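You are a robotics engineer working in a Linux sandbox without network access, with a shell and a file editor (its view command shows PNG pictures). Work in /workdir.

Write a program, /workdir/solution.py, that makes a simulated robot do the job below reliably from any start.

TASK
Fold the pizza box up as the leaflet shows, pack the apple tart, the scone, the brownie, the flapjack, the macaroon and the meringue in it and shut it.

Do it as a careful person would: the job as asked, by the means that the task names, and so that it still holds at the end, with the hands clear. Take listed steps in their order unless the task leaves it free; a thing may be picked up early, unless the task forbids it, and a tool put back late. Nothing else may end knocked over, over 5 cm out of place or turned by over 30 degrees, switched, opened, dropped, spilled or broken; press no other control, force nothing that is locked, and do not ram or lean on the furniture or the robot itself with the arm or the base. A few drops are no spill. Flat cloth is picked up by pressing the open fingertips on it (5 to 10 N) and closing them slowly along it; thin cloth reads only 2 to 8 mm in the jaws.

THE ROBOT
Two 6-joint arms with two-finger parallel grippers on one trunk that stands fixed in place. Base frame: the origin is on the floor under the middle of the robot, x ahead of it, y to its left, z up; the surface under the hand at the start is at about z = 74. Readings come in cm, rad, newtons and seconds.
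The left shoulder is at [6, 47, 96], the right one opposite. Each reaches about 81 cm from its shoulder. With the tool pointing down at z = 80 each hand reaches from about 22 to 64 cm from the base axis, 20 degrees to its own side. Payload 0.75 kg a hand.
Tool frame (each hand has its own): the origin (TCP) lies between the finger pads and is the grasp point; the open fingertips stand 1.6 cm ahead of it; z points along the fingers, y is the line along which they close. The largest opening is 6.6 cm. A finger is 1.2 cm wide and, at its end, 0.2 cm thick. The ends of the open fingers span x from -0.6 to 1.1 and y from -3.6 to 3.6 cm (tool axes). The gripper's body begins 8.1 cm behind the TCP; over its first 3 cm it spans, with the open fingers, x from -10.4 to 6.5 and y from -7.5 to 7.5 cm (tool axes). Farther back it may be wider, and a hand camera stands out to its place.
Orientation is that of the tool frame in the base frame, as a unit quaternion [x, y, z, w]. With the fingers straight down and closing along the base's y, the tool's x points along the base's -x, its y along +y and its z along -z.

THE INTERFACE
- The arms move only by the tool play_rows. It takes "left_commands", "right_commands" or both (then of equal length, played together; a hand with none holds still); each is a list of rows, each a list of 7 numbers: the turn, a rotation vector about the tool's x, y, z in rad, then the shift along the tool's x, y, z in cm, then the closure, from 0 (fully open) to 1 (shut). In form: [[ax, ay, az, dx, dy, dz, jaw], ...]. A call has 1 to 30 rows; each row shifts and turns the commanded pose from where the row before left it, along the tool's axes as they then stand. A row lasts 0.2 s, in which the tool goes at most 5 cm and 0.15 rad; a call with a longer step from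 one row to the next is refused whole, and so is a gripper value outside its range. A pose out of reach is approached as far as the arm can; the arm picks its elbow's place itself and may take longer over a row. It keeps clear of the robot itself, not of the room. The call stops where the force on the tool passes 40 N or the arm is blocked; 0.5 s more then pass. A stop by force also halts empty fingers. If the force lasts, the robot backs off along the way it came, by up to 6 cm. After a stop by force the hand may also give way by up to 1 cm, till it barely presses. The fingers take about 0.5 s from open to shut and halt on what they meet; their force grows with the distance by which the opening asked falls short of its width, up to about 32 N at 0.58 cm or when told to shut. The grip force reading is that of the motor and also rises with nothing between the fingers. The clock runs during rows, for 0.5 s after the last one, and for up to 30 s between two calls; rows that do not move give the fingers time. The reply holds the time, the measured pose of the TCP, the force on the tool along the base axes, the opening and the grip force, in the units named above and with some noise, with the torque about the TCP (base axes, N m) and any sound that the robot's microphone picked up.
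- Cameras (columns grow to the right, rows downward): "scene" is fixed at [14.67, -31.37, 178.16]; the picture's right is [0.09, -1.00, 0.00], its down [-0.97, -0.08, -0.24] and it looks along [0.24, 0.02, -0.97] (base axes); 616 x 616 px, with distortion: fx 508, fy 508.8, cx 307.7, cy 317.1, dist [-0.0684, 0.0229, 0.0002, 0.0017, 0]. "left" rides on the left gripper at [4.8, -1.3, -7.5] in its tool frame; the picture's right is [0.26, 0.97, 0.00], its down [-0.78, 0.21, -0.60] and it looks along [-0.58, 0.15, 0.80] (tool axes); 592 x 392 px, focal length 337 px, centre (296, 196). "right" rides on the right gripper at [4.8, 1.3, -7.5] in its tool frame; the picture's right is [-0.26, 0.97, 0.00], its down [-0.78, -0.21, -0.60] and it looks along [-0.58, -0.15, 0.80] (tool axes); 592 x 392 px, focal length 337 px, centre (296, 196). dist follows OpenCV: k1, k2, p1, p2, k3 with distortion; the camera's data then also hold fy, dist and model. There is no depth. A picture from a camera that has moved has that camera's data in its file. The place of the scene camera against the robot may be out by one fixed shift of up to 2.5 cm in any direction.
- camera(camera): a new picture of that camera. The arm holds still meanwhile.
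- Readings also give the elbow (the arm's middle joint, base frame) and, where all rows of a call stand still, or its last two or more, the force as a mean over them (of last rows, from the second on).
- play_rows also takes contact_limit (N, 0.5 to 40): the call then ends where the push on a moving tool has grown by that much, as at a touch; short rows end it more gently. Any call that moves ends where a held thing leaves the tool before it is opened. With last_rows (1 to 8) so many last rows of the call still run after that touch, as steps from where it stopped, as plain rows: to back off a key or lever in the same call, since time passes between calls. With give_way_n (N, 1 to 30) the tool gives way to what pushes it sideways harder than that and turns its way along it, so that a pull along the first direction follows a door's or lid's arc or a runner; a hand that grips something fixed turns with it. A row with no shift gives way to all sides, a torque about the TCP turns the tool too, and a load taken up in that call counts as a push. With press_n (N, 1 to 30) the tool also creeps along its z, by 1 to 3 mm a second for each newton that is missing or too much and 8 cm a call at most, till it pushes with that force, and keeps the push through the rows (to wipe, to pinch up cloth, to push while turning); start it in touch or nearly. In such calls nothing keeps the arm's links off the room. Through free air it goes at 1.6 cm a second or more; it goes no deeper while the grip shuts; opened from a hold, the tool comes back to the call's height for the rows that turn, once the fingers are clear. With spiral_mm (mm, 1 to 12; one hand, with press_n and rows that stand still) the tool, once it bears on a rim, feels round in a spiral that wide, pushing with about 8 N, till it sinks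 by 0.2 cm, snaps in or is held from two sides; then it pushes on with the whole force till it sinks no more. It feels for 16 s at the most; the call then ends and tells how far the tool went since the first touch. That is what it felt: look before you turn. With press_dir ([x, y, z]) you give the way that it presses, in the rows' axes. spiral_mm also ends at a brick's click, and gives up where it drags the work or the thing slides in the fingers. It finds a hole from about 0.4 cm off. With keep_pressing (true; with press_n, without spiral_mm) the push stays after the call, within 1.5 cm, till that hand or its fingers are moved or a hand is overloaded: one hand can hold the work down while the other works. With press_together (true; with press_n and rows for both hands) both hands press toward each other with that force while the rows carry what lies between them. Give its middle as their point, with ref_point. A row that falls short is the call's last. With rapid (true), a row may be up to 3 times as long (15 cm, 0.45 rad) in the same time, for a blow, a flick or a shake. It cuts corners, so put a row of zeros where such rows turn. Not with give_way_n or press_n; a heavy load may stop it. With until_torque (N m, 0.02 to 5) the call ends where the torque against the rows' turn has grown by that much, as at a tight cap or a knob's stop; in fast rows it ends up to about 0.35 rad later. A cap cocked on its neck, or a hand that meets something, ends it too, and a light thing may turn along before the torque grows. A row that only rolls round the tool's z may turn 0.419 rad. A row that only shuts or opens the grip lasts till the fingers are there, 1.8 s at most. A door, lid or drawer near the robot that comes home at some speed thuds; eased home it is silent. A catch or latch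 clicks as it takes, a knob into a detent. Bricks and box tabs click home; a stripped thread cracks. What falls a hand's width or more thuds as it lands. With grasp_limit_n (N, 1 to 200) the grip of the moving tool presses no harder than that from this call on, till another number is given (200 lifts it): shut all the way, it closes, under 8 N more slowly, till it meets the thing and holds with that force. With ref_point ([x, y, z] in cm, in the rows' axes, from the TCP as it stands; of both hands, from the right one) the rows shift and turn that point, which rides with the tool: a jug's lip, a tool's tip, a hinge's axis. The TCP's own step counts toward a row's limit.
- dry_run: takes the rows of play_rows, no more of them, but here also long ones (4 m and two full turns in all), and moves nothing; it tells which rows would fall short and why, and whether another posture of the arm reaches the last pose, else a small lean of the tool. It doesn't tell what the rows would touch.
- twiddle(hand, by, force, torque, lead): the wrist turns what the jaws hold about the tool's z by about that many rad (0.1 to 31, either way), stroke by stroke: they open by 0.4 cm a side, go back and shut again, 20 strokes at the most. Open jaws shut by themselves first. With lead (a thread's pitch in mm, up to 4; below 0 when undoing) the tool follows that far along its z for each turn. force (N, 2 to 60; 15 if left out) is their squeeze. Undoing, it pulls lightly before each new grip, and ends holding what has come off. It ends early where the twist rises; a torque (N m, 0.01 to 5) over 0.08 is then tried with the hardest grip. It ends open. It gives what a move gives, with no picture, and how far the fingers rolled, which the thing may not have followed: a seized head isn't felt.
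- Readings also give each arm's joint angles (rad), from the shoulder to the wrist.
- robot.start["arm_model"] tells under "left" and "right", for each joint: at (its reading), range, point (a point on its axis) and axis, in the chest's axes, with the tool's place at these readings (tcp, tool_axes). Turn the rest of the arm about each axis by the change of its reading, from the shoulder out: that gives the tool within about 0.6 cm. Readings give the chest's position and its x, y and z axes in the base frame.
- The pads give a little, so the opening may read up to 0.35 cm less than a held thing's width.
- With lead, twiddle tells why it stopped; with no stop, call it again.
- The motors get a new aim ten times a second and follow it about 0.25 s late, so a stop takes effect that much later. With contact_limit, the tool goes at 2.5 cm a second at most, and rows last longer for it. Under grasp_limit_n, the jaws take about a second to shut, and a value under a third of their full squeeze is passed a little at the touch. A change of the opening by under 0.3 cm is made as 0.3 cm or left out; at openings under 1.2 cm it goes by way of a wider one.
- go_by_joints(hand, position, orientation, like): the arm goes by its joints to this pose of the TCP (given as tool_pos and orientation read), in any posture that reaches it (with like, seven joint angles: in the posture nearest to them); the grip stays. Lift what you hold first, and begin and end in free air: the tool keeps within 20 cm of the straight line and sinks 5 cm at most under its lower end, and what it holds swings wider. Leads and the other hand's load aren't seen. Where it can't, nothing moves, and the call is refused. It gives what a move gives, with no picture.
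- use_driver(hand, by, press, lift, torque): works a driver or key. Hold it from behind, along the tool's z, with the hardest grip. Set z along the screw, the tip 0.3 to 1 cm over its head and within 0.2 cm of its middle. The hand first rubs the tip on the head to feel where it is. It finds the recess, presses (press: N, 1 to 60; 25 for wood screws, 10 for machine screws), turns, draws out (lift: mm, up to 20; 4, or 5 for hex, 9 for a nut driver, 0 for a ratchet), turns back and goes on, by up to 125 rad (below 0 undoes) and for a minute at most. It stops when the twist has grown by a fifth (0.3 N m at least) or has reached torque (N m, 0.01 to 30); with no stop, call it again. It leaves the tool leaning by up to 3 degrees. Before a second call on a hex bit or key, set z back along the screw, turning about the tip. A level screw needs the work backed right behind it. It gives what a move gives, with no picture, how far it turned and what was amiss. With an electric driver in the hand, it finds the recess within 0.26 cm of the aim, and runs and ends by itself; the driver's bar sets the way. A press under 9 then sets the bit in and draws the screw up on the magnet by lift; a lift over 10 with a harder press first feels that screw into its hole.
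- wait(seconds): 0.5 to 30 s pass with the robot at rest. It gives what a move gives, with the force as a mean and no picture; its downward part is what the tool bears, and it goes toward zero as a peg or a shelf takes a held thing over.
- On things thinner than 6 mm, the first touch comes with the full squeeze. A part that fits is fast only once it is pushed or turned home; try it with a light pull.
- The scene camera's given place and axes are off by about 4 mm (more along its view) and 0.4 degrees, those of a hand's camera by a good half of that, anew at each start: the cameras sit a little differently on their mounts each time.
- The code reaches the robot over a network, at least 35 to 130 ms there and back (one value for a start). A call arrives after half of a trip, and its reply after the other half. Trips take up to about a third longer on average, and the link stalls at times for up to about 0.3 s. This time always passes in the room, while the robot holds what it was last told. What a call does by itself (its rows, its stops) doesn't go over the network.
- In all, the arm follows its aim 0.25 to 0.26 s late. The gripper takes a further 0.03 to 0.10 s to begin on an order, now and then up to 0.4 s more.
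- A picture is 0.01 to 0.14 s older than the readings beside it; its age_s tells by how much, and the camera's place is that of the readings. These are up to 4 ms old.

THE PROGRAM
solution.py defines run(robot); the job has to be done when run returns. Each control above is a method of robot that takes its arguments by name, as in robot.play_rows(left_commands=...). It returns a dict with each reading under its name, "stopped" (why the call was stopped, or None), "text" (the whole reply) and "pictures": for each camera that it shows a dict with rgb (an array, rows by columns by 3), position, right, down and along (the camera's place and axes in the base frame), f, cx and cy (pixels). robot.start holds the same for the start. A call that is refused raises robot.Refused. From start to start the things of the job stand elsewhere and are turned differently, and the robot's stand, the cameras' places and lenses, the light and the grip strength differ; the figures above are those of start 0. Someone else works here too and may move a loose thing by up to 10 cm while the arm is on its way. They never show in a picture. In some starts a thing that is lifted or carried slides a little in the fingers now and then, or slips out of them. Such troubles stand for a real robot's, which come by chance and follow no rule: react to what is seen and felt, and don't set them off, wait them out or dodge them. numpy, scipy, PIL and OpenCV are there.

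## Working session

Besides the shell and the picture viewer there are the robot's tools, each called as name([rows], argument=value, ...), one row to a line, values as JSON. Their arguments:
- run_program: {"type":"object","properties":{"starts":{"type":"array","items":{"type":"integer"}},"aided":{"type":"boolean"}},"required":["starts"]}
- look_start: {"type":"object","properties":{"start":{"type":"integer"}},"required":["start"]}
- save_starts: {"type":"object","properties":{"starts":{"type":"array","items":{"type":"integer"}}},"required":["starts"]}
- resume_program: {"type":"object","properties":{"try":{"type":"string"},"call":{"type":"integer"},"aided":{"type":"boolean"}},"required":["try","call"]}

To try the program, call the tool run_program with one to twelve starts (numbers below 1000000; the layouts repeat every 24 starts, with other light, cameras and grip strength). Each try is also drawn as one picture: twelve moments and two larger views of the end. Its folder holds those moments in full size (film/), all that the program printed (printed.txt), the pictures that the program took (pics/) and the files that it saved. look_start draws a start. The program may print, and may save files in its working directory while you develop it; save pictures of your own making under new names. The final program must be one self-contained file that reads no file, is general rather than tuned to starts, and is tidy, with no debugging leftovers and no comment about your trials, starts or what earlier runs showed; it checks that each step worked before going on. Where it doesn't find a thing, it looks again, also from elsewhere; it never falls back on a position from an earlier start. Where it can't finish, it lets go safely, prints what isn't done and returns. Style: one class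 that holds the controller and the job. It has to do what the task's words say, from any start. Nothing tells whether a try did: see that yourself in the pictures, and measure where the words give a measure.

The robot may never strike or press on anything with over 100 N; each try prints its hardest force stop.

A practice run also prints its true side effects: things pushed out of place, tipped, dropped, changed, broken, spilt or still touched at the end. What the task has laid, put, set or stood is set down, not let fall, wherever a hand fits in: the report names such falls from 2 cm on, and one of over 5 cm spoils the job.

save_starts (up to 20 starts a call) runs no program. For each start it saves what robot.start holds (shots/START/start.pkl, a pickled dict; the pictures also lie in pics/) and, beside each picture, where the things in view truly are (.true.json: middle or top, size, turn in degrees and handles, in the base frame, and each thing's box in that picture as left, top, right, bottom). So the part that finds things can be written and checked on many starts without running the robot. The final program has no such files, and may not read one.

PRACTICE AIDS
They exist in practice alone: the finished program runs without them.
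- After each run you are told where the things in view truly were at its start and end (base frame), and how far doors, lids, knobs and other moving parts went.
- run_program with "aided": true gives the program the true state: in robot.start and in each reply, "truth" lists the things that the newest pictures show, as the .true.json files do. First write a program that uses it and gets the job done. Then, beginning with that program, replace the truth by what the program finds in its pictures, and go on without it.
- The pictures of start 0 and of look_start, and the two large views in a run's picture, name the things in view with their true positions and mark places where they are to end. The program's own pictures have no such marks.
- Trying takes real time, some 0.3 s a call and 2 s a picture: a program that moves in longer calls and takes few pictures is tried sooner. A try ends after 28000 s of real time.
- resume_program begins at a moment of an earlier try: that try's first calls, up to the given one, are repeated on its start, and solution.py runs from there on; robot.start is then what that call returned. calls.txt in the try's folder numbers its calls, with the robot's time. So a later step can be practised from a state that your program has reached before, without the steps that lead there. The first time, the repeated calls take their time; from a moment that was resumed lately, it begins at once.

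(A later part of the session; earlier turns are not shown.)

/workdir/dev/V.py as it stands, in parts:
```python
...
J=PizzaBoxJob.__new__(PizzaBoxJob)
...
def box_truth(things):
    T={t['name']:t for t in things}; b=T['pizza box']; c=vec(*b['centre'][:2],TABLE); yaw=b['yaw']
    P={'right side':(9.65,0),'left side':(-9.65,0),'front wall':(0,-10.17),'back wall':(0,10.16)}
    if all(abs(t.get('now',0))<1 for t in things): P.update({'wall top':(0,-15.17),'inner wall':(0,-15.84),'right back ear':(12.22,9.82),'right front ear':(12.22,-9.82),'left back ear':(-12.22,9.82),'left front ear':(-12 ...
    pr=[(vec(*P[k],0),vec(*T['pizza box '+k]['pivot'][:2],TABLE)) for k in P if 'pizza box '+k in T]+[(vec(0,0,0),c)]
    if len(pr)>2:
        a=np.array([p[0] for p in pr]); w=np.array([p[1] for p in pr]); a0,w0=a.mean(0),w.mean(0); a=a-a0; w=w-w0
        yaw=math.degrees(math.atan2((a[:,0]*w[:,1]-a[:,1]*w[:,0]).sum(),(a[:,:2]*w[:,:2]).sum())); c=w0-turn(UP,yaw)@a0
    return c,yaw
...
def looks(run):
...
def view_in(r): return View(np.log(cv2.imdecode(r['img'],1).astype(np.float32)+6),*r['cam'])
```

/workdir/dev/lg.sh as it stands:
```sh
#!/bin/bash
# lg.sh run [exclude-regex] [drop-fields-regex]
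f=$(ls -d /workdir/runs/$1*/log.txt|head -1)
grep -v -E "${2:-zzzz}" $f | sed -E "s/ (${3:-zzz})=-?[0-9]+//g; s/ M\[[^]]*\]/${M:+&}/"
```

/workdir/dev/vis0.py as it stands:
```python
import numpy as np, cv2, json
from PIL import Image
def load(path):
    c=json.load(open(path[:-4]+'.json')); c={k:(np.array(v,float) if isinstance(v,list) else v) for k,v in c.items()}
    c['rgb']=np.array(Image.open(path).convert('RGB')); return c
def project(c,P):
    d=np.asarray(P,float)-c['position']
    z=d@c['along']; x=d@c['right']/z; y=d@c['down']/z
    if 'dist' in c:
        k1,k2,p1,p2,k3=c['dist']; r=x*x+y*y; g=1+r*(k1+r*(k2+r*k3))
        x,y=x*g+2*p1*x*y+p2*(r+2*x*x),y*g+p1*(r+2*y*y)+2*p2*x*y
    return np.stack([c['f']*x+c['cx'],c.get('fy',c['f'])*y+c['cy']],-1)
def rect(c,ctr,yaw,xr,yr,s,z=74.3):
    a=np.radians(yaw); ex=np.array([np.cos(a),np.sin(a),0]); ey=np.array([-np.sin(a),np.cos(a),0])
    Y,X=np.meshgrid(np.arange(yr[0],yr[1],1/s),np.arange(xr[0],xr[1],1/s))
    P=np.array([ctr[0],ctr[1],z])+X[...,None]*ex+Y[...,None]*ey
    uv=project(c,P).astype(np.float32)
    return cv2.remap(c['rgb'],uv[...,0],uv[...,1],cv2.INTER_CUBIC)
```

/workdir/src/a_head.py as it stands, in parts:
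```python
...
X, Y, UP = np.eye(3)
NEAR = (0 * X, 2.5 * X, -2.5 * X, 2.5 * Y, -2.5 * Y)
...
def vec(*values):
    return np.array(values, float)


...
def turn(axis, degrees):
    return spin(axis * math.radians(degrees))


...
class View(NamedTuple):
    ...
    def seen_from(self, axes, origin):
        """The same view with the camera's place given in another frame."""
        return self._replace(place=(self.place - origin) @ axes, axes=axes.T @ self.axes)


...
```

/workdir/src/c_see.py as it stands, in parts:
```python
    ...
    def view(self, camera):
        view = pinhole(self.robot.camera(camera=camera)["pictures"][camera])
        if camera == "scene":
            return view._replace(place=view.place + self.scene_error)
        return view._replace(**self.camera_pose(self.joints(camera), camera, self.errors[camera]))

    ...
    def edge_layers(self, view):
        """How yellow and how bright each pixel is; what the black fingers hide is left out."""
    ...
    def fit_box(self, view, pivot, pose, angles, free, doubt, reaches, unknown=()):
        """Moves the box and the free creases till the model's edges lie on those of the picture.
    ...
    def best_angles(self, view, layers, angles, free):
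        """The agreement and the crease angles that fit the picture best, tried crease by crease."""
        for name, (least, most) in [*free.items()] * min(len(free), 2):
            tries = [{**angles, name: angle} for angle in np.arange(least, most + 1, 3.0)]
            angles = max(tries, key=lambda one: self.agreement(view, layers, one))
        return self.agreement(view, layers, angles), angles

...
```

```bash
cd /workdir; dev/lg.sh 080_start5 "level|calibrate|slid|rolled" "Rs|Ls|Rfe|Lfe" | awk '/mark ears/,/mark creased/' | cut -c1-150 | head -150
```

```text
== mark ears at call 277, t=451.4
280 LOOK28 q 0.89 err [0.01 0.1 ] 0.3 
-- prise inner wall 0.0 t=454
292 pinch b -0.54: op 5.76/19 F[0 11 27] [-0.1 1. 0.3][-0.1 -4.8 0.1] box 39.3,-44.4,181.2
309 off: op 6.58/0 F[1 0 -2] [-0.2 1.1 4. ][-0.1 -5.4 4.6] box 39.1,-44.8,181.2 Iw=20
312 LOOK29 q 0.88 err [-0.01  0.16] 0.4 Iw=21/20
-- prise inner wall 20.8 t=497
324 pinch b -0.58: op 5.54/10 F[1 8 21] [-0.1 1.2 0.3][-0. -4.4 0.1] box 39.1,-44.8,181.2 Iw=20
334 off: op 6.60/0 F[-1 0 -2] [0.1 0.3 5.5][0.2 -6.3 6.1] box 39.0,-45.8,181.5 Iw=26
337 LOOK30 q 0.86 err [0.05 0.07] 0.1 Iw=27/26
-- prise inner wall 26.6 t=532
349 pinch b -0.34: op 5.65/6 F[0 8 19] [-0. 1.6 0.3][0.1 -4.1 -0. ] box 39.0,-45.7,181.4 Iw=26
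358 off: op 6.58/0 F[1 0 -2] [0.1 1.6 5.9][0.2 -4.9 6.4] box 38.9,-46.0,181.7 Iw=33
361 LOOK31 q 0.88 err [0.02 0.05] 0.1 Iw=34/33
-- crease_wall_top 18 t=566
365 down inset 1.6: op 6.53/0 F[2 4 19] [0.1 1.7 0.3][0.1 -4.8 0.3] box 38.9,-46.0,181.7 Iw=33
369 pinched, given 0.00: op 2.57/15 F[0 7 26] [0.1 1.8 0.3][0.1 -0.8 0.1] box 38.8,-46.0,181.5 Wt=10 Iw=73
370 lift 2: op 2.53/17 F[1 8 38] [0.1 1.8 0.3][0.1 -0.8 0.2] box 38.8,-46.0,181.5 Wt=15 Iw=73
371 lift 4: op 2.49/16 F[0 8 30] [0.1 1.8 0.3][0.1 -0.7 0.3] box 38.8,-46.0,181.5 Wt=22 Iw=70
372 lift 7: op 2.44/16 F[-1 7 30] [0.1 1.8 0.3][0.1 -0.7 0.4] box 38.8,-46.0,181.5 Wt=29 Iw=65
373 lift 9: op 2.38/15 F[0 7 30] [0.1 1.8 0.3][0.1 -0.6 0.5] box 38.8,-46.0,181.5 Wt=38 Iw=59
374 lift 11: op 2.31/16 F[0 8 27] [0.1 1.7 0.3][0.1 -0.6 0.5] box 38.8,-46.0,181.5 Wt=46 Iw=55
375 lift 13: op 2.24/13 F[-2 7 31] [0.1 1.7 0.3][0.1 -0.5 0.6] box 38.8,-46.0,181.5 Wt=55 Iw=53
380 pinched, given 0.15: op 2.42/13 F[-2 6 34] [0.1 1.7 0.3][0.1 -0.7 0.1] box 38.8,-46.2,181.5 Wt=35 Iw=49
381 lift 2: op 2.31/19 F[-1 7 34] [0.1 1.7 0.3][0.1 -0.6 0.2] box 38.8,-46.2,181.5 Wt=44 Iw=49
382 lift 4: op 2.27/12 F[0 8 28] [0.1 1.7 0.3][0.1 -0.5 0.3] box 38.8,-46.2,181.5 Wt=50 Iw=47
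383 lift 7: op 2.29/11 F[-1 7 30] [0.1 1.8 0.3][0.1 -0.5 0.3] box 38.8,-46.2,181.5 Wt=51 Iw=47
384 lift 9: op 2.27/12 F[0 8 28] [0.1 1.7 0.3][0.1 -0.5 0.4] box 38.8,-46.2,181.5 Wt=53 Iw=47
385 lift 11: op 2.27/12 F[1 8 26] [0.1 1.8 0.3][0.1 -0.5 0.5] box 38.8,-46.2,181.5 Wt=55 Iw=47
386 lift 13: op 2.22/12 F[0 7 29] [0.1 1.8 0.3][0.1 -0.4 0.6] box 38.8,-46.2,181.5 Wt=59 Iw=47
391 pinched, given 0.19: op 2.38/12 F[1 7 30] [0.1 1.8 0.3][0.1 -0.6 0.1] box 38.8,-46.4,181.4 Wt=39 Iw=46
393 off: op 4.49/0 F[0 0 -2] [0.4 2.1 6. ][0.4 -2.4 5.9] box 38.8,-46.7,181.2 Wt=30 Iw=40
396 LOOK32 q 0.83 err [0.04 0.05] 0.1 Iw=56/40
-- crease_wall_top 20 t=618
401 down inset 1.8: op 6.53/0 F[1 3 16] [0.1 1.8 0.3][0.2 -4.8 0.3] box 38.8,-46.7,181.2 Wt=30 Iw=40
405 pinched, given 0.00: op 2.40/16 F[1 6 28] [0.1 1.8 0.3][0.2 -0.6 0.1] box 38.8,-46.7,181.2 Wt=41 Iw=47
406 lift 2: op 2.31/20 F[1 8 36] [0.1 1.8 0.3][0.1 -0.5 0.2] box 38.8,-46.7,181.2 Wt=49 Iw=47
407 lift 4: op 2.20/19 F[0 7 30] [0.1 1.8 0.3][0.2 -0.4 0.3] box 38.8,-46.7,181.2 Wt=60 Iw=44
408 lift 7: op 2.09/18 F[-1 6 28] [0.1 1.8 0.3][0.1 -0.3 0.4] box 38.8,-46.7,181.2 Wt=74 Iw=41
409 lift 9: op 2.09/12 F[1 7 30] [0.1 1.8 0.3][0.1 -0.3 0.4] box 38.8,-46.7,181.2 Wt=76 Iw=40
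410 lift 11: op 2.05/12 F[-1 8 32] [0.1 1.8 0.3][0.1 -0.3 0.5] box 38.8,-46.7,181.2 Wt=80 Iw=40
411 lift 13: op 2.02/11 F[-3 6 32] [0.1 1.8 0.3][0.1 -0.2 0.6] box 38.8,-46.7,181.2 Wt=82 Iw=40
416 pinched, given 0.16: op 2.24/10 F[-1 6 30] [0.1 1.8 0.3][0.1 -0.5 0.1] box 38.8,-46.9,181.2 Wt=56 Iw=40
417 lift 2: op 1.76/16 F[-1 7 33] [0.1 1.6 0.3][0.1 -0.2 0.2] box 38.8,-46.9,181.2 Wt=83 Iw=30
422 pinched, given 0.20: op 2.20/5 F[-3 5 34] [0.1 1.6 0.3][0.1 -0.6 0.1] box 38.8,-47.2,181.1 Wt=48 Iw=36
424 off: op 4.47/0 F[0 -1 -2] [0.1 1.9 6.8][0. -2.6 6.7] box 38.8,-47.4,181.1 Wt=45 Iw=36
427 LOOK33 q 0.80 err [0.02 0.05] 0.1 Iw=68/36
-- crease_wall_top 22 t=664
432 down inset 1.8: op 6.53/0 F[1 3 21] [0.4 2. 0.3][0.4 -4.5 0.2] box 38.8,-47.4,181.1 Wt=45 Iw=36
436 pinched, given 0.00: op 2.44/12 F[-1 5 26] [0.4 2. 0.3][0.4 -0.4 0.1] box 38.8,-47.4,181.1 Wt=58 Iw=38
437 lift 2: op 1.94/17 F[2 8 31] [0.4 1.8 0.3][0.4 -0.1 0.2] box 38.8,-47.4,181.1 Wt=84 Iw=31
438 lift 4: op 1.94/13 F[-1 8 32] [0.3 1.8 0.3][0.3 -0.1 0.2] box 38.8,-47.4,181.1 Wt=85 Iw=31
439 lift 7: op 1.94/13 F[-1 7 31] [0.4 1.8 0.3][0.4 -0.1 0.3] box 38.8,-47.4,181.1 Wt=87 Iw=31
440 lift 9: op 1.94/12 F[0 7 29] [0.4 1.8 0.3][0.4 -0.1 0.4] box 38.8,-47.4,181.1 Wt=90 Iw=31
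441 lift 11: op 1.91/12 F[-1 8 30] [0.3 1.8 0.3][0.3 -0.1 0.5] box 38.8,-47.4,181.1 Wt=92 Iw=31
442 lift 13: op 1.91/12 F[0 8 26] [0.4 1.8 0.3][0.4 -0.1 0.6] box 38.8,-47.4,181.1 Wt=93 Iw=31
447 pinched, given 0.15: op 2.29/5 F[-2 6 35] [0.3 1.8 0.3][0.3 -0.5 0.1] box 38.7,-47.7,180.9 Wt=53 Iw=39
448 lift 2: op 1.94/19 F[-1 7 34] [0.3 1.8 0.3][0.3 -0.1 0.2] box 38.7,-47.7,180.9 Wt=85 Iw=29
449 lift 4: op 1.94/14 F[0 7 30] [0.4 1.8 0.3][0.4 -0.1 0.3] box 38.7,-47.7,180.9 Wt=86 Iw=30
450 lift 7: op 1.94/13 F[1 8 26] [0.4 1.8 0.3][0.4 -0.1 0.3] box 38.7,-47.7,180.9 Wt=88 Iw=30
451 lift 9: op 1.94/13 F[-1 6 31] [0.4 1.8 0.3][0.3 -0.1 0.4] box 38.7,-47.7,180.9 Wt=90 Iw=30
452 lift 11: op 1.91/13 F[-1 8 30] [0.4 1.8 0.3][0.3 -0.1 0.5] box 38.7,-47.7,180.9 Wt=92 Iw=30
453 lift 13: op 1.91/12 F[0 8 26] [0.4 1.8 0.3][0.4 -0.1 0.5] box 38.7,-47.7,180.9 Wt=94 Iw=30
458 pinched, given 0.26: op 2.18/9 F[-3 5 35] [0.4 1.8 0.2][0.3 -0.4 0. ] box 38.7,-47.9,180.6 Wt=62 Iw=34
460 off: op 4.51/0 F[0 0 -3] [0.3 2. 6.8][0.2 -2.5 6.6] box 38.7,-48.1,180.8 Wt=53 Iw=34
463 LOOK34 q 0.87 err [0.09 0.11] -0.2 Iw=44/34
-- prise front wall 0.0 t=717
477 pinch b -0.14: op 5.41/18 F[1 10 27] [-0.3 0.3 0.3][-0.3 -5.1 0.1] box 38.7,-48.1,180.6 Wt=86 Iw=35
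494 off: op 6.60/0 F[1 0 -3] [-0.7 -0. 4.6][-0.7 -6.6 5.3] box 38.4,-49.2,180.3 Fw=19 Wt=54 Iw=40
497 LOOK35 q 0.81 err [0.03 0.14] -0.1 Fw=23/19 Iw=43/40
-- prise front wall 23.3 t=763
509 pinch b -0.46: op 5.30/10 F[-1 6 23] [-0.4 0.8 0.3][-0.4 -4.5 0.2] box 38.4,-49.2,180.3 Fw=22 Wt=60 Iw=40
521 off: op 6.60/0 F[0 -1 -2] [-0.1 0.9 6.3][-0.2 -5.7 7. ] box 38.2,-49.5,180.6 Fw=43 Wt=52 Iw=32
524 LOOK36 q 0.62 err [0.1  2.31] -0.8 Fw=72/43 Iw=92/32
   CHEAT front wall 72 -> 43
   CHEAT inner wall 92 -> 39
   CHEAT pose
== mark creased at call 525, t=808.3
```

```bash
cd /workdir; cat tmp/L.py 2>/dev/null | head -40; cat tmp/one.py; grep -h LOOK runs/079*/log.txt runs/080*/log.txt | awk '{print $4}' | sort -n | uniq -c | tr '\n' ';'; echo; grep -h -B1 CHEAT runs/079*/log.txt runs/080*/log.txt | grep LOOK
```

```text
import numpy as np, time, pickle, math
from scipy.spatial.transform import Rotation as Rot
np.set_printoptions(precision=2, suppress=True, linewidth=200)
def unit(v):
    v=np.asarray(v,float); return v/np.linalg.norm(v)
def rv(v): return Rot.from_rotvec(np.asarray(v,float)).as_matrix()
def rz(deg): return rv([0,0,math.radians(deg)])
def sd(a): return math.sin(math.radians(a))
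def cd(a): return math.cos(math.radians(a))
DOWN=np.diag([-1.,1,-1]); UP=np.array([0,0,1.])
def A(*a): return np.array(a,float)
class Dev:
    def __init__(s,robot):
        s.robot=robot; s.last=robot.start; s.jaw={'left':0.,'right':0.}
        s.truth={}; s.n=0
        s.note(robot.start)
        s.cmd={h:s.pose(h) for h in ('left','right')}
    def note(s,r):
        if 'right_tool_pos' in r: s.last=r
        t=r.get('truth')
        if t:
            s.fresh=[x['name'] for x in t]
            for x in t: s.truth[x['name']]=x
        return r
    def pose(s,h='right'):
        return np.array(s.last[h+'_tool_pos'],float), Rot.from_quat(s.last[h+'_orientation']).as_matrix()
    def path(s,pts,h='right',step=3.,turn=.12,quiet=False,**kw):
        p0,R0=s.cmd[h]; rows=[]
        for p1,R1,j in pts:
            p1=np.array(p1,float)
            w=Rot.from_matrix(R0.T@R1).as_rotvec()
            n=max(1,int(math.ceil(max(np.linalg.norm(p1-p0)/step,np.linalg.norm(w)/turn)-1e-6)))
            for i in range(n):
                R=R0@rv(w*i/n)
                rows.append([float(x) for x in (*(w/n),*(R.T@(p1-p0)/n),np.clip(s.jaw[h]+(j-s.jaw[h])*(i+1)/n,0,1))])
            p0,R0=p1,R1; s.jaw[h]=j
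        for i in range(0,len(rows),30):
            r=s.note(s.robot.play_rows(**{h+'_commands':rows[i:i+30]},**kw)); s.n+=1
            short=[l for l in r['text'].split('\n') if 'out of reach' in l]
            if short: print('   !!',short)
exec(open('/workdir/dev/V.py').read())
L={r['id']:r for r in looks('080')}; ims=[]
for k in sys.argv[1:]:
    r=L['080_start'+k]; v=view_in(r); A={**r['before'][2],**r['angles']}; c,yaw=r['box']
    f=J.fit_box(v,r['focus'],(turn(UP,yaw),c),A,[],vec(.4,.4,.08,.15,.15,1),(6,4,4)); ims.append(overlay(v,k+' true q%.2f'%f.quality))
    J.fit_box(v,r['focus'],r['fit'][0],r['fit'][1],[],vec(.04,.04,.08,.15,.15,.1),(4,)); ims.append(overlay(v,'est'))
    print(r['before'][:2],c,yaw)
sheet(ims,2)
      1 0.38;      2 0.40;      1 0.44;      1 0.45;      4 0.48;      3 0.49;      3 0.50;      1 0.53;      2 0.54;      2 0.58;      1 0.59;      1 0.61;      1 0.62;      1 0.67;      2 0.69;      2 0.70;      2 0.71;      3 0.72;      5 0.73;      6 0.74;      6 0.75;      3 0.76;      6 0.77;      6 0.78;     10 0.79;      7 0.80;     12 0.81;     12 0.82;     13 0.83;      9 0.84;     10 0.85;     15 0.86;      7 0.87;      9 0.88;     14 0.89;      9 0.90;     16 0.91;      7 0.92;      3 0.93;
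408 LOOK32 q 0.48 err [-0.08  0.13] 0.1 Fw=-1/-0 Iw=12/14
431 LOOK33 q 0.49 err [-0.03  0.09] -0.3 Fw=-0/-0 Iw=12/12
452 LOOK34 q 0.49 err [-0.11  0.11] -0.1 Fw=-0/-0 Iw=12/12
473 LOOK35 q 0.50 err [-0.07  0.11] -0.2 Fw=-0/-0 Iw=12/12
496 LOOK36 q 0.49 err [-0.01  0.14] -0.3 Fw=-0/-0 Iw=12/12
518 LOOK37 q 0.48 err [-0.04  0.13] -0.0 Fw=-0/-0 Iw=12/11
471 LOOK34 q 0.40 err [0.07 0.06] 0.5 Fw=-1/-0 Iw=12/14
495 LOOK35 q 0.38 err [0.01 0.02] 0.7 Fw=0/0 Iw=12/13
518 LOOK36 q 0.40 err [0.04 0.03] 0.5 Fw=-0/-0 Iw=12/13
543 LOOK37 q 0.44 err [0.04 0.01] 0.3 Fw=0/-0 Iw=12/12
568 LOOK38 q 0.50 err [-0.13  0.07] 0.0 Fw=1/-0 Iw=15/12
589 LOOK39 q 0.48 err [-0.17  0.08] 0.3 Fw=1/-0 Iw=12/12
243 LOOK23 q 0.58 err [ 1.53 -0.13] -0.4 Ls=104/77
524 LOOK36 q 0.62 err [0.1  2.31] -0.8 Fw=72/43 Iw=92/32
550 LOOK38 q 0.83 err [ 0.04 -0.09] -0.1 Fw=46/48 Iw=65/40
564 LOOK39 q 0.79 err [ 0.15 -0.1 ] -0.0 Fw=47/50 Iw=57/40
```

```bash
cd /workdir; dev/lg.sh 080_start2 "level|calibrate|slid|rolled" "zzz" | awk '/mark cal/,/mark sides/' | cut -c1-150 | head -70
```

```text
== mark cal at call 72, t=126.3
75 LOOK14 q 0.74 err [-0.06 -0.05] -0.0 
-- prise right side 0.0 t=132
85 pinch b -0.41: op 5.76/18 F[-12 -2 26] [-0.8 -0. 0.6][5. -0. 0.4] box 44.9,-35.9,187.9 
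99 off: op 6.60/0 F[2 1 -3] [0.4 0.2 4.3][7. 0.1 5. ] box 45.0,-35.9,188.3 Rs=12
102 LOOK15 q 0.69 err [-0.09  0.08] -0.3 Rs=6/12
-- prise right side 6.5 t=168
112 pinch b -0.30: op 5.64/14 F[-11 -2 23] [-0.8 -0.1 0.6][4.9 -0.1 0.4] box 45.2,-35.9,187.9 Rs=12
126 off: op 6.60/0 F[0 1 -2] [0.5 0.2 4.5][7.1 0.2 5.3] box 45.3,-35.9,188.2 Rs=34
129 LOOK16 q 0.59 err [ 0.06 -0.04] 0.0 Rs=31/34
-- prise right side 30.8 t=208
141 pinch b -0.83: op 4.58/4 F[-3 0 14] [-2. -0.2 0.6][2.5 -0.3 0.4] box 45.3,-35.9,188.2 Rs=54
149 off: op 6.60/0 F[3 1 -2] [-0.5 -0.2 6.5][6. -0.2 7.2] box 45.5,-35.8,188.1 Rs=56
152 LOOK17 q 0.69 err [-0.05 -0.1 ] -0.2 Rs=55/56
-- fold_over right side 54.6 148 45 t=242
156 down inset 3.0 to 148 lean 45: op 6.50/0 F[-6 -2 21] [-2.9 0.1 0.6][3.6 0.1 0.6] box 45.5,-35.8,188.1 Rs=56
160 fold 148 held 128: op 1.49/3 F[-6 -2 19] [-2.3 0.1 0.7][-1.3 0.1 1.8] box 45.4,-35.9,188.1 Rs=136 Rfe=-3 Rbe=-3
161 fold 148 held 131: op 0.98/12 F[-9 -2 27] [-2. 0.1 0.9][-1.3 0.1 1.6] box 45.4,-35.9,188.1 Rs=141 Rfe=-8 Rbe=-8
166 off: op 6.60/0 F[0 1 -4] [-1.9 0.3 6.8][4.7 0.3 7.2] box 45.6,-35.8,188.1 Rs=82 Rfe=-2 Rbe=-3
169 LOOK18 q 0.73 err [-0.02 -0.07] 0.1 Rs=80/82
171 astride: op 2.38/0 F[-1 0 3] [-0.6 4.1 3.1][1.7 4.1 2.7] box 45.6,-35.8,188.1 Rs=82 Rfe=-2 Rbe=-3
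172 gripped: op 0.19/33 F[-1 0 2] [0.4 4. 2.8][0.6 4. 2.8] box 45.6,-35.8,188.1 Rs=81 Rfe=-2 Rbe=-3
173 carried: op 0.19/33 F[-1 0 -1] [0.4 4.1 2.9][0.6 4.1 2.9] box 42.1,-43.8,180.5 z74.3 t0 Rs=80 Rfe=-2 Rbe=-3
177 LOOK19 q 0.75 err [-0.07 -0.13] -0.1 Rs=77/80
180 LOOK20 q 0.73 err [ 0.02 -0.03] -0.0 
-- prise left side 0.0 t=288
199 pinch b -0.39: op 6.36/16 F[12 0 25] [-4.9 -0.6 0.4][1.4 -0.9 0.6] box 39.7,-43.8,184.1 Rs=80
207 off: op 6.60/0 F[-1 1 -2] [-5.1 -0.7 4.8][1.5 -1.1 4.2] box 39.6,-43.8,184.1 Rs=80
210 LOOK21 q 0.79 err [ 0.01 -0.03] -0.2 Ls=2/0
-- prise left side 1.8 t=323
224 pinch b -0.18: op 5.33/14 F[12 1 27] [0.4 0.2 0.6][-4.9 0.3 0.3] box 39.1,-43.9,184.1 Rs=80
240 off: op 6.43/0 F[1 0 -1] [0.5 0.5 3.9][-5.9 0.4 4.3] box 38.8,-43.9,183.8 Rs=80 Ls=21
243 LOOK22 q 0.88 err [ 0.02 -0.06] 0.1 Ls=21/21
-- prise left side 20.6 t=369
253 pinch b -0.63: op 6.29/9 F[8 0 22] [1.8 0.1 0.6][-4.5 0.2 0.4] box 38.7,-43.9,183.7 Rs=80 Ls=21
265 off: op 6.60/0 F[0 0 -2] [0.5 0.5 5.5][-6. 0.7 6. ] box 37.5,-44.0,184.7 Rs=80 Ls=39
268 LOOK23 q 0.85 err [0.12 0.  ] -0.2 Ls=40/39
-- fold_over left side 40.1 148 45 t=405
274 down inset 2.0 to 148 lean 45: op 6.55/0 F[3 -1 20] [2. 0.1 0.6][-4.5 0.1 0.6] box 37.5,-44.0,184.7 Rs=80 Ls=39
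278 fold 148 held 133: op 1.03/5 F[5 2 15] [1.7 0.1 0.6][1. 0.1 1.4] box 37.4,-44.1,184.7 Rs=80 Ls=135
279 fold 148 held 138: op 0.94/19 F[4 0 15] [1.7 0.1 0.6][1.1 0.1 1.2] box 37.4,-44.1,184.7 Rs=80 Ls=139 Lbe=-8 Lfe=-8
284 off: op 6.60/0 F[0 -1 -2] [2. 0.1 6.4][-4.6 0. 6.3] box 37.1,-44.1,184.7 Rs=80 Ls=81
287 LOOK24 q 0.89 err [0.04 0.09] -0.2 Ls=80/81
== mark sides at call 288, t=436.3
```

```bash
cd /workdir; cat > tmp/rb.py <<'EOF'
exec(open('/workdir/dev/V.py').read())
L=[r for r in looks('080')+looks('079') if 'free' in r and 'box' in r]
print(len(L))
def read2(self, view, focus, free, guesses):
    layers, fits = self.edge_layers(view), []
    starts=[(0*X,1.5)]+[(o*0.4,0.3) for o in NEAR]+[(o,1.5) for o in NEAR[1:]]
    for off,d in starts:
        doubt=vec(d,d,0.08,0.15,0.15,1+2*d)
        pose = turn(UP, self.yaw), self.centre + off
        pose = self.fit_box(view, focus, pose, self.angles, [], doubt, (40, 24, 12, 6, 4) if d>1 else (12,6,4), free).pose
        _, angles = max((self.best_angles(view.seen_from(*pose), layers, {**self.angles, **guess}, free) for guess in guesses), key=lambda found: found[0])
        loose = np.concatenate([vec(0.4,0.4,0.08,0.15,0.15,1), np.full(len(free), 5.0)])
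        fits.append(self.fit_box(view, focus, pose, angles, list(free), loose, (10, 6, 4, 4)))
        if fits[-1].quality > 0.72: break
    return max(fits, key=lambda fit: fit.quality),len(fits)
for r in L:
    if r['fit'][2]>0.72 and not ('inner wall' in r['free'] and r['angles'].get('wall top',0)>20): continue
    if r['id'].startswith('079') and r['fit'][2]<0.55: continue
    J.centre,J.yaw,J.angles=r['before']; v=view_in(r); t=time.time()
    f,n=read2(J,v,r['focus'],r['free'],({},))
    c,yaw=r['box']; A=r['angles']; loc=turn(UP,-J.yaw)@(r['focus']-J.centre); err=(f.pose[1]+f.pose[0]@loc-c-turn(UP,yaw)@loc)[:2]
    print(r['id'],'q %.2f was %.2f'%(f.quality,r['fit'][2]),n,err,' '.join(f"{k}={f.angles[k]:.0f}/{A.get(k,0):.0f}" for k in r['free']),'Wt %.0f/%.0f'%(f.angles['wall top'],A['wall top']),'%.1fs'%(time.time()-t))
EOF
python3 tmp/rb.py
```

```text
218
080_start16#31 q 0.82 was 0.84 1 [-0.01  0.12] inner wall=25/39 Wt 45/30 0.4s
080_start16#32 q 0.50 was 0.48 10 [-0.07  0.13] front wall=-1/-0 inner wall=12/14 Wt 45/8 7.1s
080_start16#33 q 0.50 was 0.49 10 [-0.03  0.09] front wall=-0/-0 inner wall=12/12 Wt 45/8 7.3s
080_start16#34 q 0.50 was 0.49 10 [-0.11  0.1 ] front wall=-1/-0 inner wall=12/12 Wt 45/8 6.7s
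080_start16#35 q 0.49 was 0.50 10 [-0.07  0.11] front wall=0/-0 inner wall=12/12 Wt 45/8 6.8s
080_start16#36 q 0.49 was 0.49 10 [-0.02  0.14] front wall=-0/-0 inner wall=12/12 Wt 45/8 6.5s
080_start16#37 q 0.48 was 0.48 10 [-0.04  0.12] front wall=-0/-0 inner wall=12/11 Wt 45/8 6.7s
080_start2#15 q 0.66 was 0.69 10 [-0.11  0.02] right side=9/12 Wt 0/-0 2.8s
080_start2#16 q 0.64 was 0.59 10 [ 0.06 -0.05] right side=31/34 Wt 0/-0 2.7s
080_start2#17 q 0.56 was 0.69 10 [-0.03 -0.13] right side=54/56 Wt 0/-0 2.7s
080_start2#28 q 0.65 was 0.70 10 [-0.   -0.06] left front ear=73/73 left side=83/81 Wt 0/-0 5.1s
080_start2#33 q 0.80 was 0.81 1 [0.01 0.03] inner wall=23/35 Wt 45/32 0.3s
080_start2#34 q 0.43 was 0.40 10 [0.07 0.09] front wall=-1/-0 inner wall=7/14 Wt 45/8 5.7s
080_start2#35 q 0.39 was 0.38 10 [-0.07  1.56] front wall=-1/0 inner wall=24/13 Wt 45/7 5.5s
080_start2#36 q 0.43 was 0.40 10 [0.04 0.03] front wall=0/-0 inner wall=11/13 Wt 45/7 5.6s
080_start2#37 q 0.43 was 0.44 10 [0.04 0.01] front wall=1/-0 inner wall=12/12 Wt 45/7 5.5s
080_start2#38 q 0.51 was 0.50 10 [-0.14  0.07] front wall=0/-0 inner wall=18/12 Wt 45/7 7.1s
080_start2#39 q 0.46 was 0.48 10 [-0.17  0.09] front wall=1/-0 inner wall=12/12 Wt 45/7 7.5s
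080_start5#23 q 0.71 was 0.58 10 [-0.09 -0.17] left side=76/77 Wt 0/-0 2.9s
080_start5#32 q 0.82 was 0.83 1 [0.05 0.05] inner wall=56/40 Wt 15/30 0.3s
080_start5#33 q 0.82 was 0.80 1 [0.03 0.04] inner wall=68/36 Wt 15/45 0.3s
080_start5#34 q 0.82 was 0.87 1 [0.1  0.14] inner wall=44/34 Wt 45/53 0.3s
080_start5#35 q 0.77 was 0.81 1 [0.04 0.15] front wall=23/19 inner wall=44/40 Wt 45/54 0.8s
080_start5#36 q 0.73 was 0.62 2 [0.02 0.02] front wall=42/43 inner wall=40/32 Wt 45/52 1.6s
080_start5#37 q 0.85 was 0.89 1 [0.15 0.04] front wall=47/47 inner wall=51/40 Wt 45/54 1.0s
080_start5#38 q 0.83 was 0.83 1 [ 0.07 -0.02] front wall=47/48 inner wall=76/40 Wt 50/54 0.9s
080_start5#39 q 0.77 was 0.79 1 [ 0.16 -0.1 ] front wall=47/50 inner wall=57/40 Wt 50/54 1.0s
079_start12#4 q 0.80 was 0.70 2 [ 0.23 -0.04] left side=79/77 Wt 0/-0 0.7s
079_start12#23 q 0.72 was 0.77 1 [-0.12  0.09] front wall=14/-0 wall top=28/50 inner wall=45/38 Wt 28/50 1.5s
079_start12#24 q 0.71 was 0.73 10 [-0.09  0.07] front wall=22/20 wall top=53/50 inner wall=39/47 Wt 53/50 14.2s
079_start12#25 q 0.88 was 0.89 1 [0.08 0.04] front wall=42/41 wall top=42/50 inner wall=43/38 Wt 42/50 1.5s
079_start12#26 q 0.76 was 0.79 8 [0.02 0.03] front wall=42/41 wall top=50/50 inner wall=42/48 Wt 50/50 11.2s
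079_start12#27 q 0.78 was 0.74 1 [0.04 1.79] front wall=65/41 wall top=21/50 inner wall=104/48 Wt 21/50 1.4s
079_start12#28 q 0.85 was 0.86 1 [-0.    0.21] front wall=44/41 wall top=37/50 inner wall=56/48 Wt 37/50 1.4s
079_start12#29 q 0.77 was 0.78 1 [0.05 1.82] front wall=65/41 wall top=12/50 inner wall=111/48 Wt 12/50 1.5s
079_start12#30 q 0.73 was 0.71 1 [0.11 1.82] front wall=65/41 wall top=12/50 inner wall=110/48 Wt 12/50 1.4s
079_start12#31 q 0.72 was 0.73 6 [0.01 1.9 ] front wall=65/41 wall top=21/50 inner wall=98/48 Wt 21/50 8.4s
079_start12#32 q 0.75 was 0.74 1 [0.06 1.77] front wall=65/42 wall top=17/50 inner wall=48/48 Wt 17/50 1.4s
079_start12#33 q 0.73 was 0.75 1 [0.08 2.76] front wall=77/42 wall top=3/50 inner wall=106/47 Wt 3/50 1.4s
079_start12#35 q 0.90 was 0.77 10 [-0.05 -0.08] front wall=42/42 wall top=42/50 inner wall=56/48 Wt 42/50 13.9s
079_start12#36 q 0.75 was 0.74 3 [0.08 2.04] front wall=69/42 wall top=16/50 inner wall=101/48 Wt 16/50 4.3s
079_start14#16 q 0.70 was 0.72 10 [-0.22 -0.09] right front ear=80/87 right side=86/78 Wt 0/-0 5.9s
079_start14#23 q 0.57 was 0.79 10 [-0.03  2.66] front wall=52/-0 wall top=40/56 inner wall=42/34 Wt 40/56 11.3s
079_start14#24 q 0.79 was 0.80 1 [ 0.09 -0.07] front wall=25/22 wall top=57/56 inner wall=35/40 Wt 57/56 1.1s
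079_start14#25 q 0.78 was 0.80 1 [ 0.08 -0.27] front wall=42/47 wall top=54/50 inner wall=35/35 Wt 54/50 1.1s
079_start14#26 q 0.84 was 0.83 1 [ 0.17 -0.14] front wall=46/47 wall top=58/56 inner wall=40/43 Wt 58/56 1.2s
079_start14#27 q 0.83 was 0.87 1 [ 0.08 -0.16] front wall=48/49 wall top=53/57 inner wall=41/40 Wt 53/57 1.2s
079_start14#28 q 0.86 was 0.86 1 [ 0.1  -0.15] front wall=48/50 wall top=56/57 inner wall=42/43 Wt 56/57 1.2s
079_start14#29 q 0.87 was 0.87 1 [ 0.12 -0.12] front wall=47/50 wall top=54/53 inner wall=42/43 Wt 54/53 1.1s
079_start14#30 q 0.87 was 0.85 1 [ 0.11 -0.2 ] front wall=47/50 wall top=54/53 inner wall=42/43 Wt 54/53 1.1s
079_start14#31 q 0.90 was 0.89 1 [-0.01  0.01] front wall=51/50 wall top=45/53 inner wall=50/43 Wt 45/53 1.4s
079_start14#32 q 0.91 was 0.90 1 [-0.03 -0.04] front wall=51/50 wall top=45/53 inner wall=50/43 Wt 45/53 1.4s
079_start14#33 q 0.88 was 0.90 1 [0.01 0.  ] front wall=51/50 wall top=53/56 inner wall=42/43 Wt 53/56 1.4s
079_start14#34 q 0.90 was 0.89 1 [-0.07 -0.  ] front wall=51/50 wall top=45/53 inner wall=50/43 Wt 45/53 1.4s
079_start14#35 q 0.79 was 0.93 1 [-0.11  1.48] front wall=70/50 wall top=39/54 inner wall=49/43 Wt 39/54 1.4s
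079_start14#36 q 0.91 was 0.91 1 [-0.01 -0.01] front wall=51/50 wall top=41/50 inner wall=52/43 Wt 41/50 1.3s
079_start14#37 q 0.86 was 0.88 1 [-0.11  0.01] front wall=52/50 wall top=45/57 inner wall=53/43 Wt 45/57 1.3s
079_start21#7 q 0.75 was 0.71 1 [-0.01  0.12] right side=77/78 Wt 0/0 0.2s
079_start21#14 q 0.70 was 0.72 10 [-0.11  0.03] right front ear=86/87 right side=78/78 Wt 0/0 5.7s
079_start21#19 q 0.71 was 0.58 10 [-0.04  0.25] front wall=2/-0 wall top=10/0 inner wall=26/35 Wt 10/0 13.0s
079_start21#21 q 0.62 was 0.61 10 [-0.01  0.17] front wall=33/-0 wall top=4/44 inner wall=37/37 Wt 4/44 13.4s
079_start21#22 q 0.73 was 0.77 1 [-0.    0.14] front wall=23/20 wall top=46/50 inner wall=37/39 Wt 46/50 1.4s
079_start21#23 q 0.80 was 0.81 1 [0.03 0.15] front wall=40/37 wall top=46/50 inner wall=34/35 Wt 46/50 1.4s
079_start21#24 q 0.80 was 0.78 1 [0.06 0.2 ] front wall=40/38 wall top=51/50 inner wall=33/40 Wt 51/50 1.4s
079_start21#25 q 0.80 was 0.83 10 [-0.06  0.15] front wall=40/38 wall top=47/50 inner wall=37/40 Wt 47/50 14.0s
079_start21#26 q 0.83 was 0.86 10 [-0.04  0.15] front wall=40/38 wall top=46/50 inner wall=39/40 Wt 46/50 13.8s
079_start21#27 q 0.83 was 0.84 1 [-0.07  0.08] front wall=40/38 wall top=42/50 inner wall=44/40 Wt 42/50 1.4s
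079_start21#28 q 0.85 was 0.82 1 [-0.02  0.11] front wall=40/38 wall top=43/50 inner wall=42/40 Wt 43/50 1.5s
079_start21#29 q 0.80 was 0.82 10 [-0.1   0.12] front wall=40/38 wall top=45/50 inner wall=39/40 Wt 45/50 14.9s
079_start21#30 q 0.78 was 0.80 10 [-0.05  0.01] front wall=40/38 wall top=45/50 inner wall=39/40 Wt 45/50 14.2s
079_start21#31 q 0.83 was 0.82 10 [-0.11 -0.05] front wall=40/38 wall top=45/50 inner wall=39/40 Wt 45/50 14.0s
079_start21#32 q 0.83 was 0.83 10 [-0.1  -0.04] front wall=40/38 wall top=45/50 inner wall=39/40 Wt 45/50 13.5s
079_start21#33 q 0.82 was 0.82 10 [-0.04 -0.08] front wall=40/39 wall top=39/50 inner wall=47/40 Wt 39/50 13.7s
079_start21#34 q 0.70 was 0.67 10 [-0.07  2.36] front wall=72/43 wall top=-0/50 inner wall=105/39 Wt -0/50 14.0s
079_start21#35 q 0.85 was 0.79 1 [-0.11 -0.31] front wall=48/49 wall top=42/50 inner wall=47/40 Wt 42/50 1.4s
```

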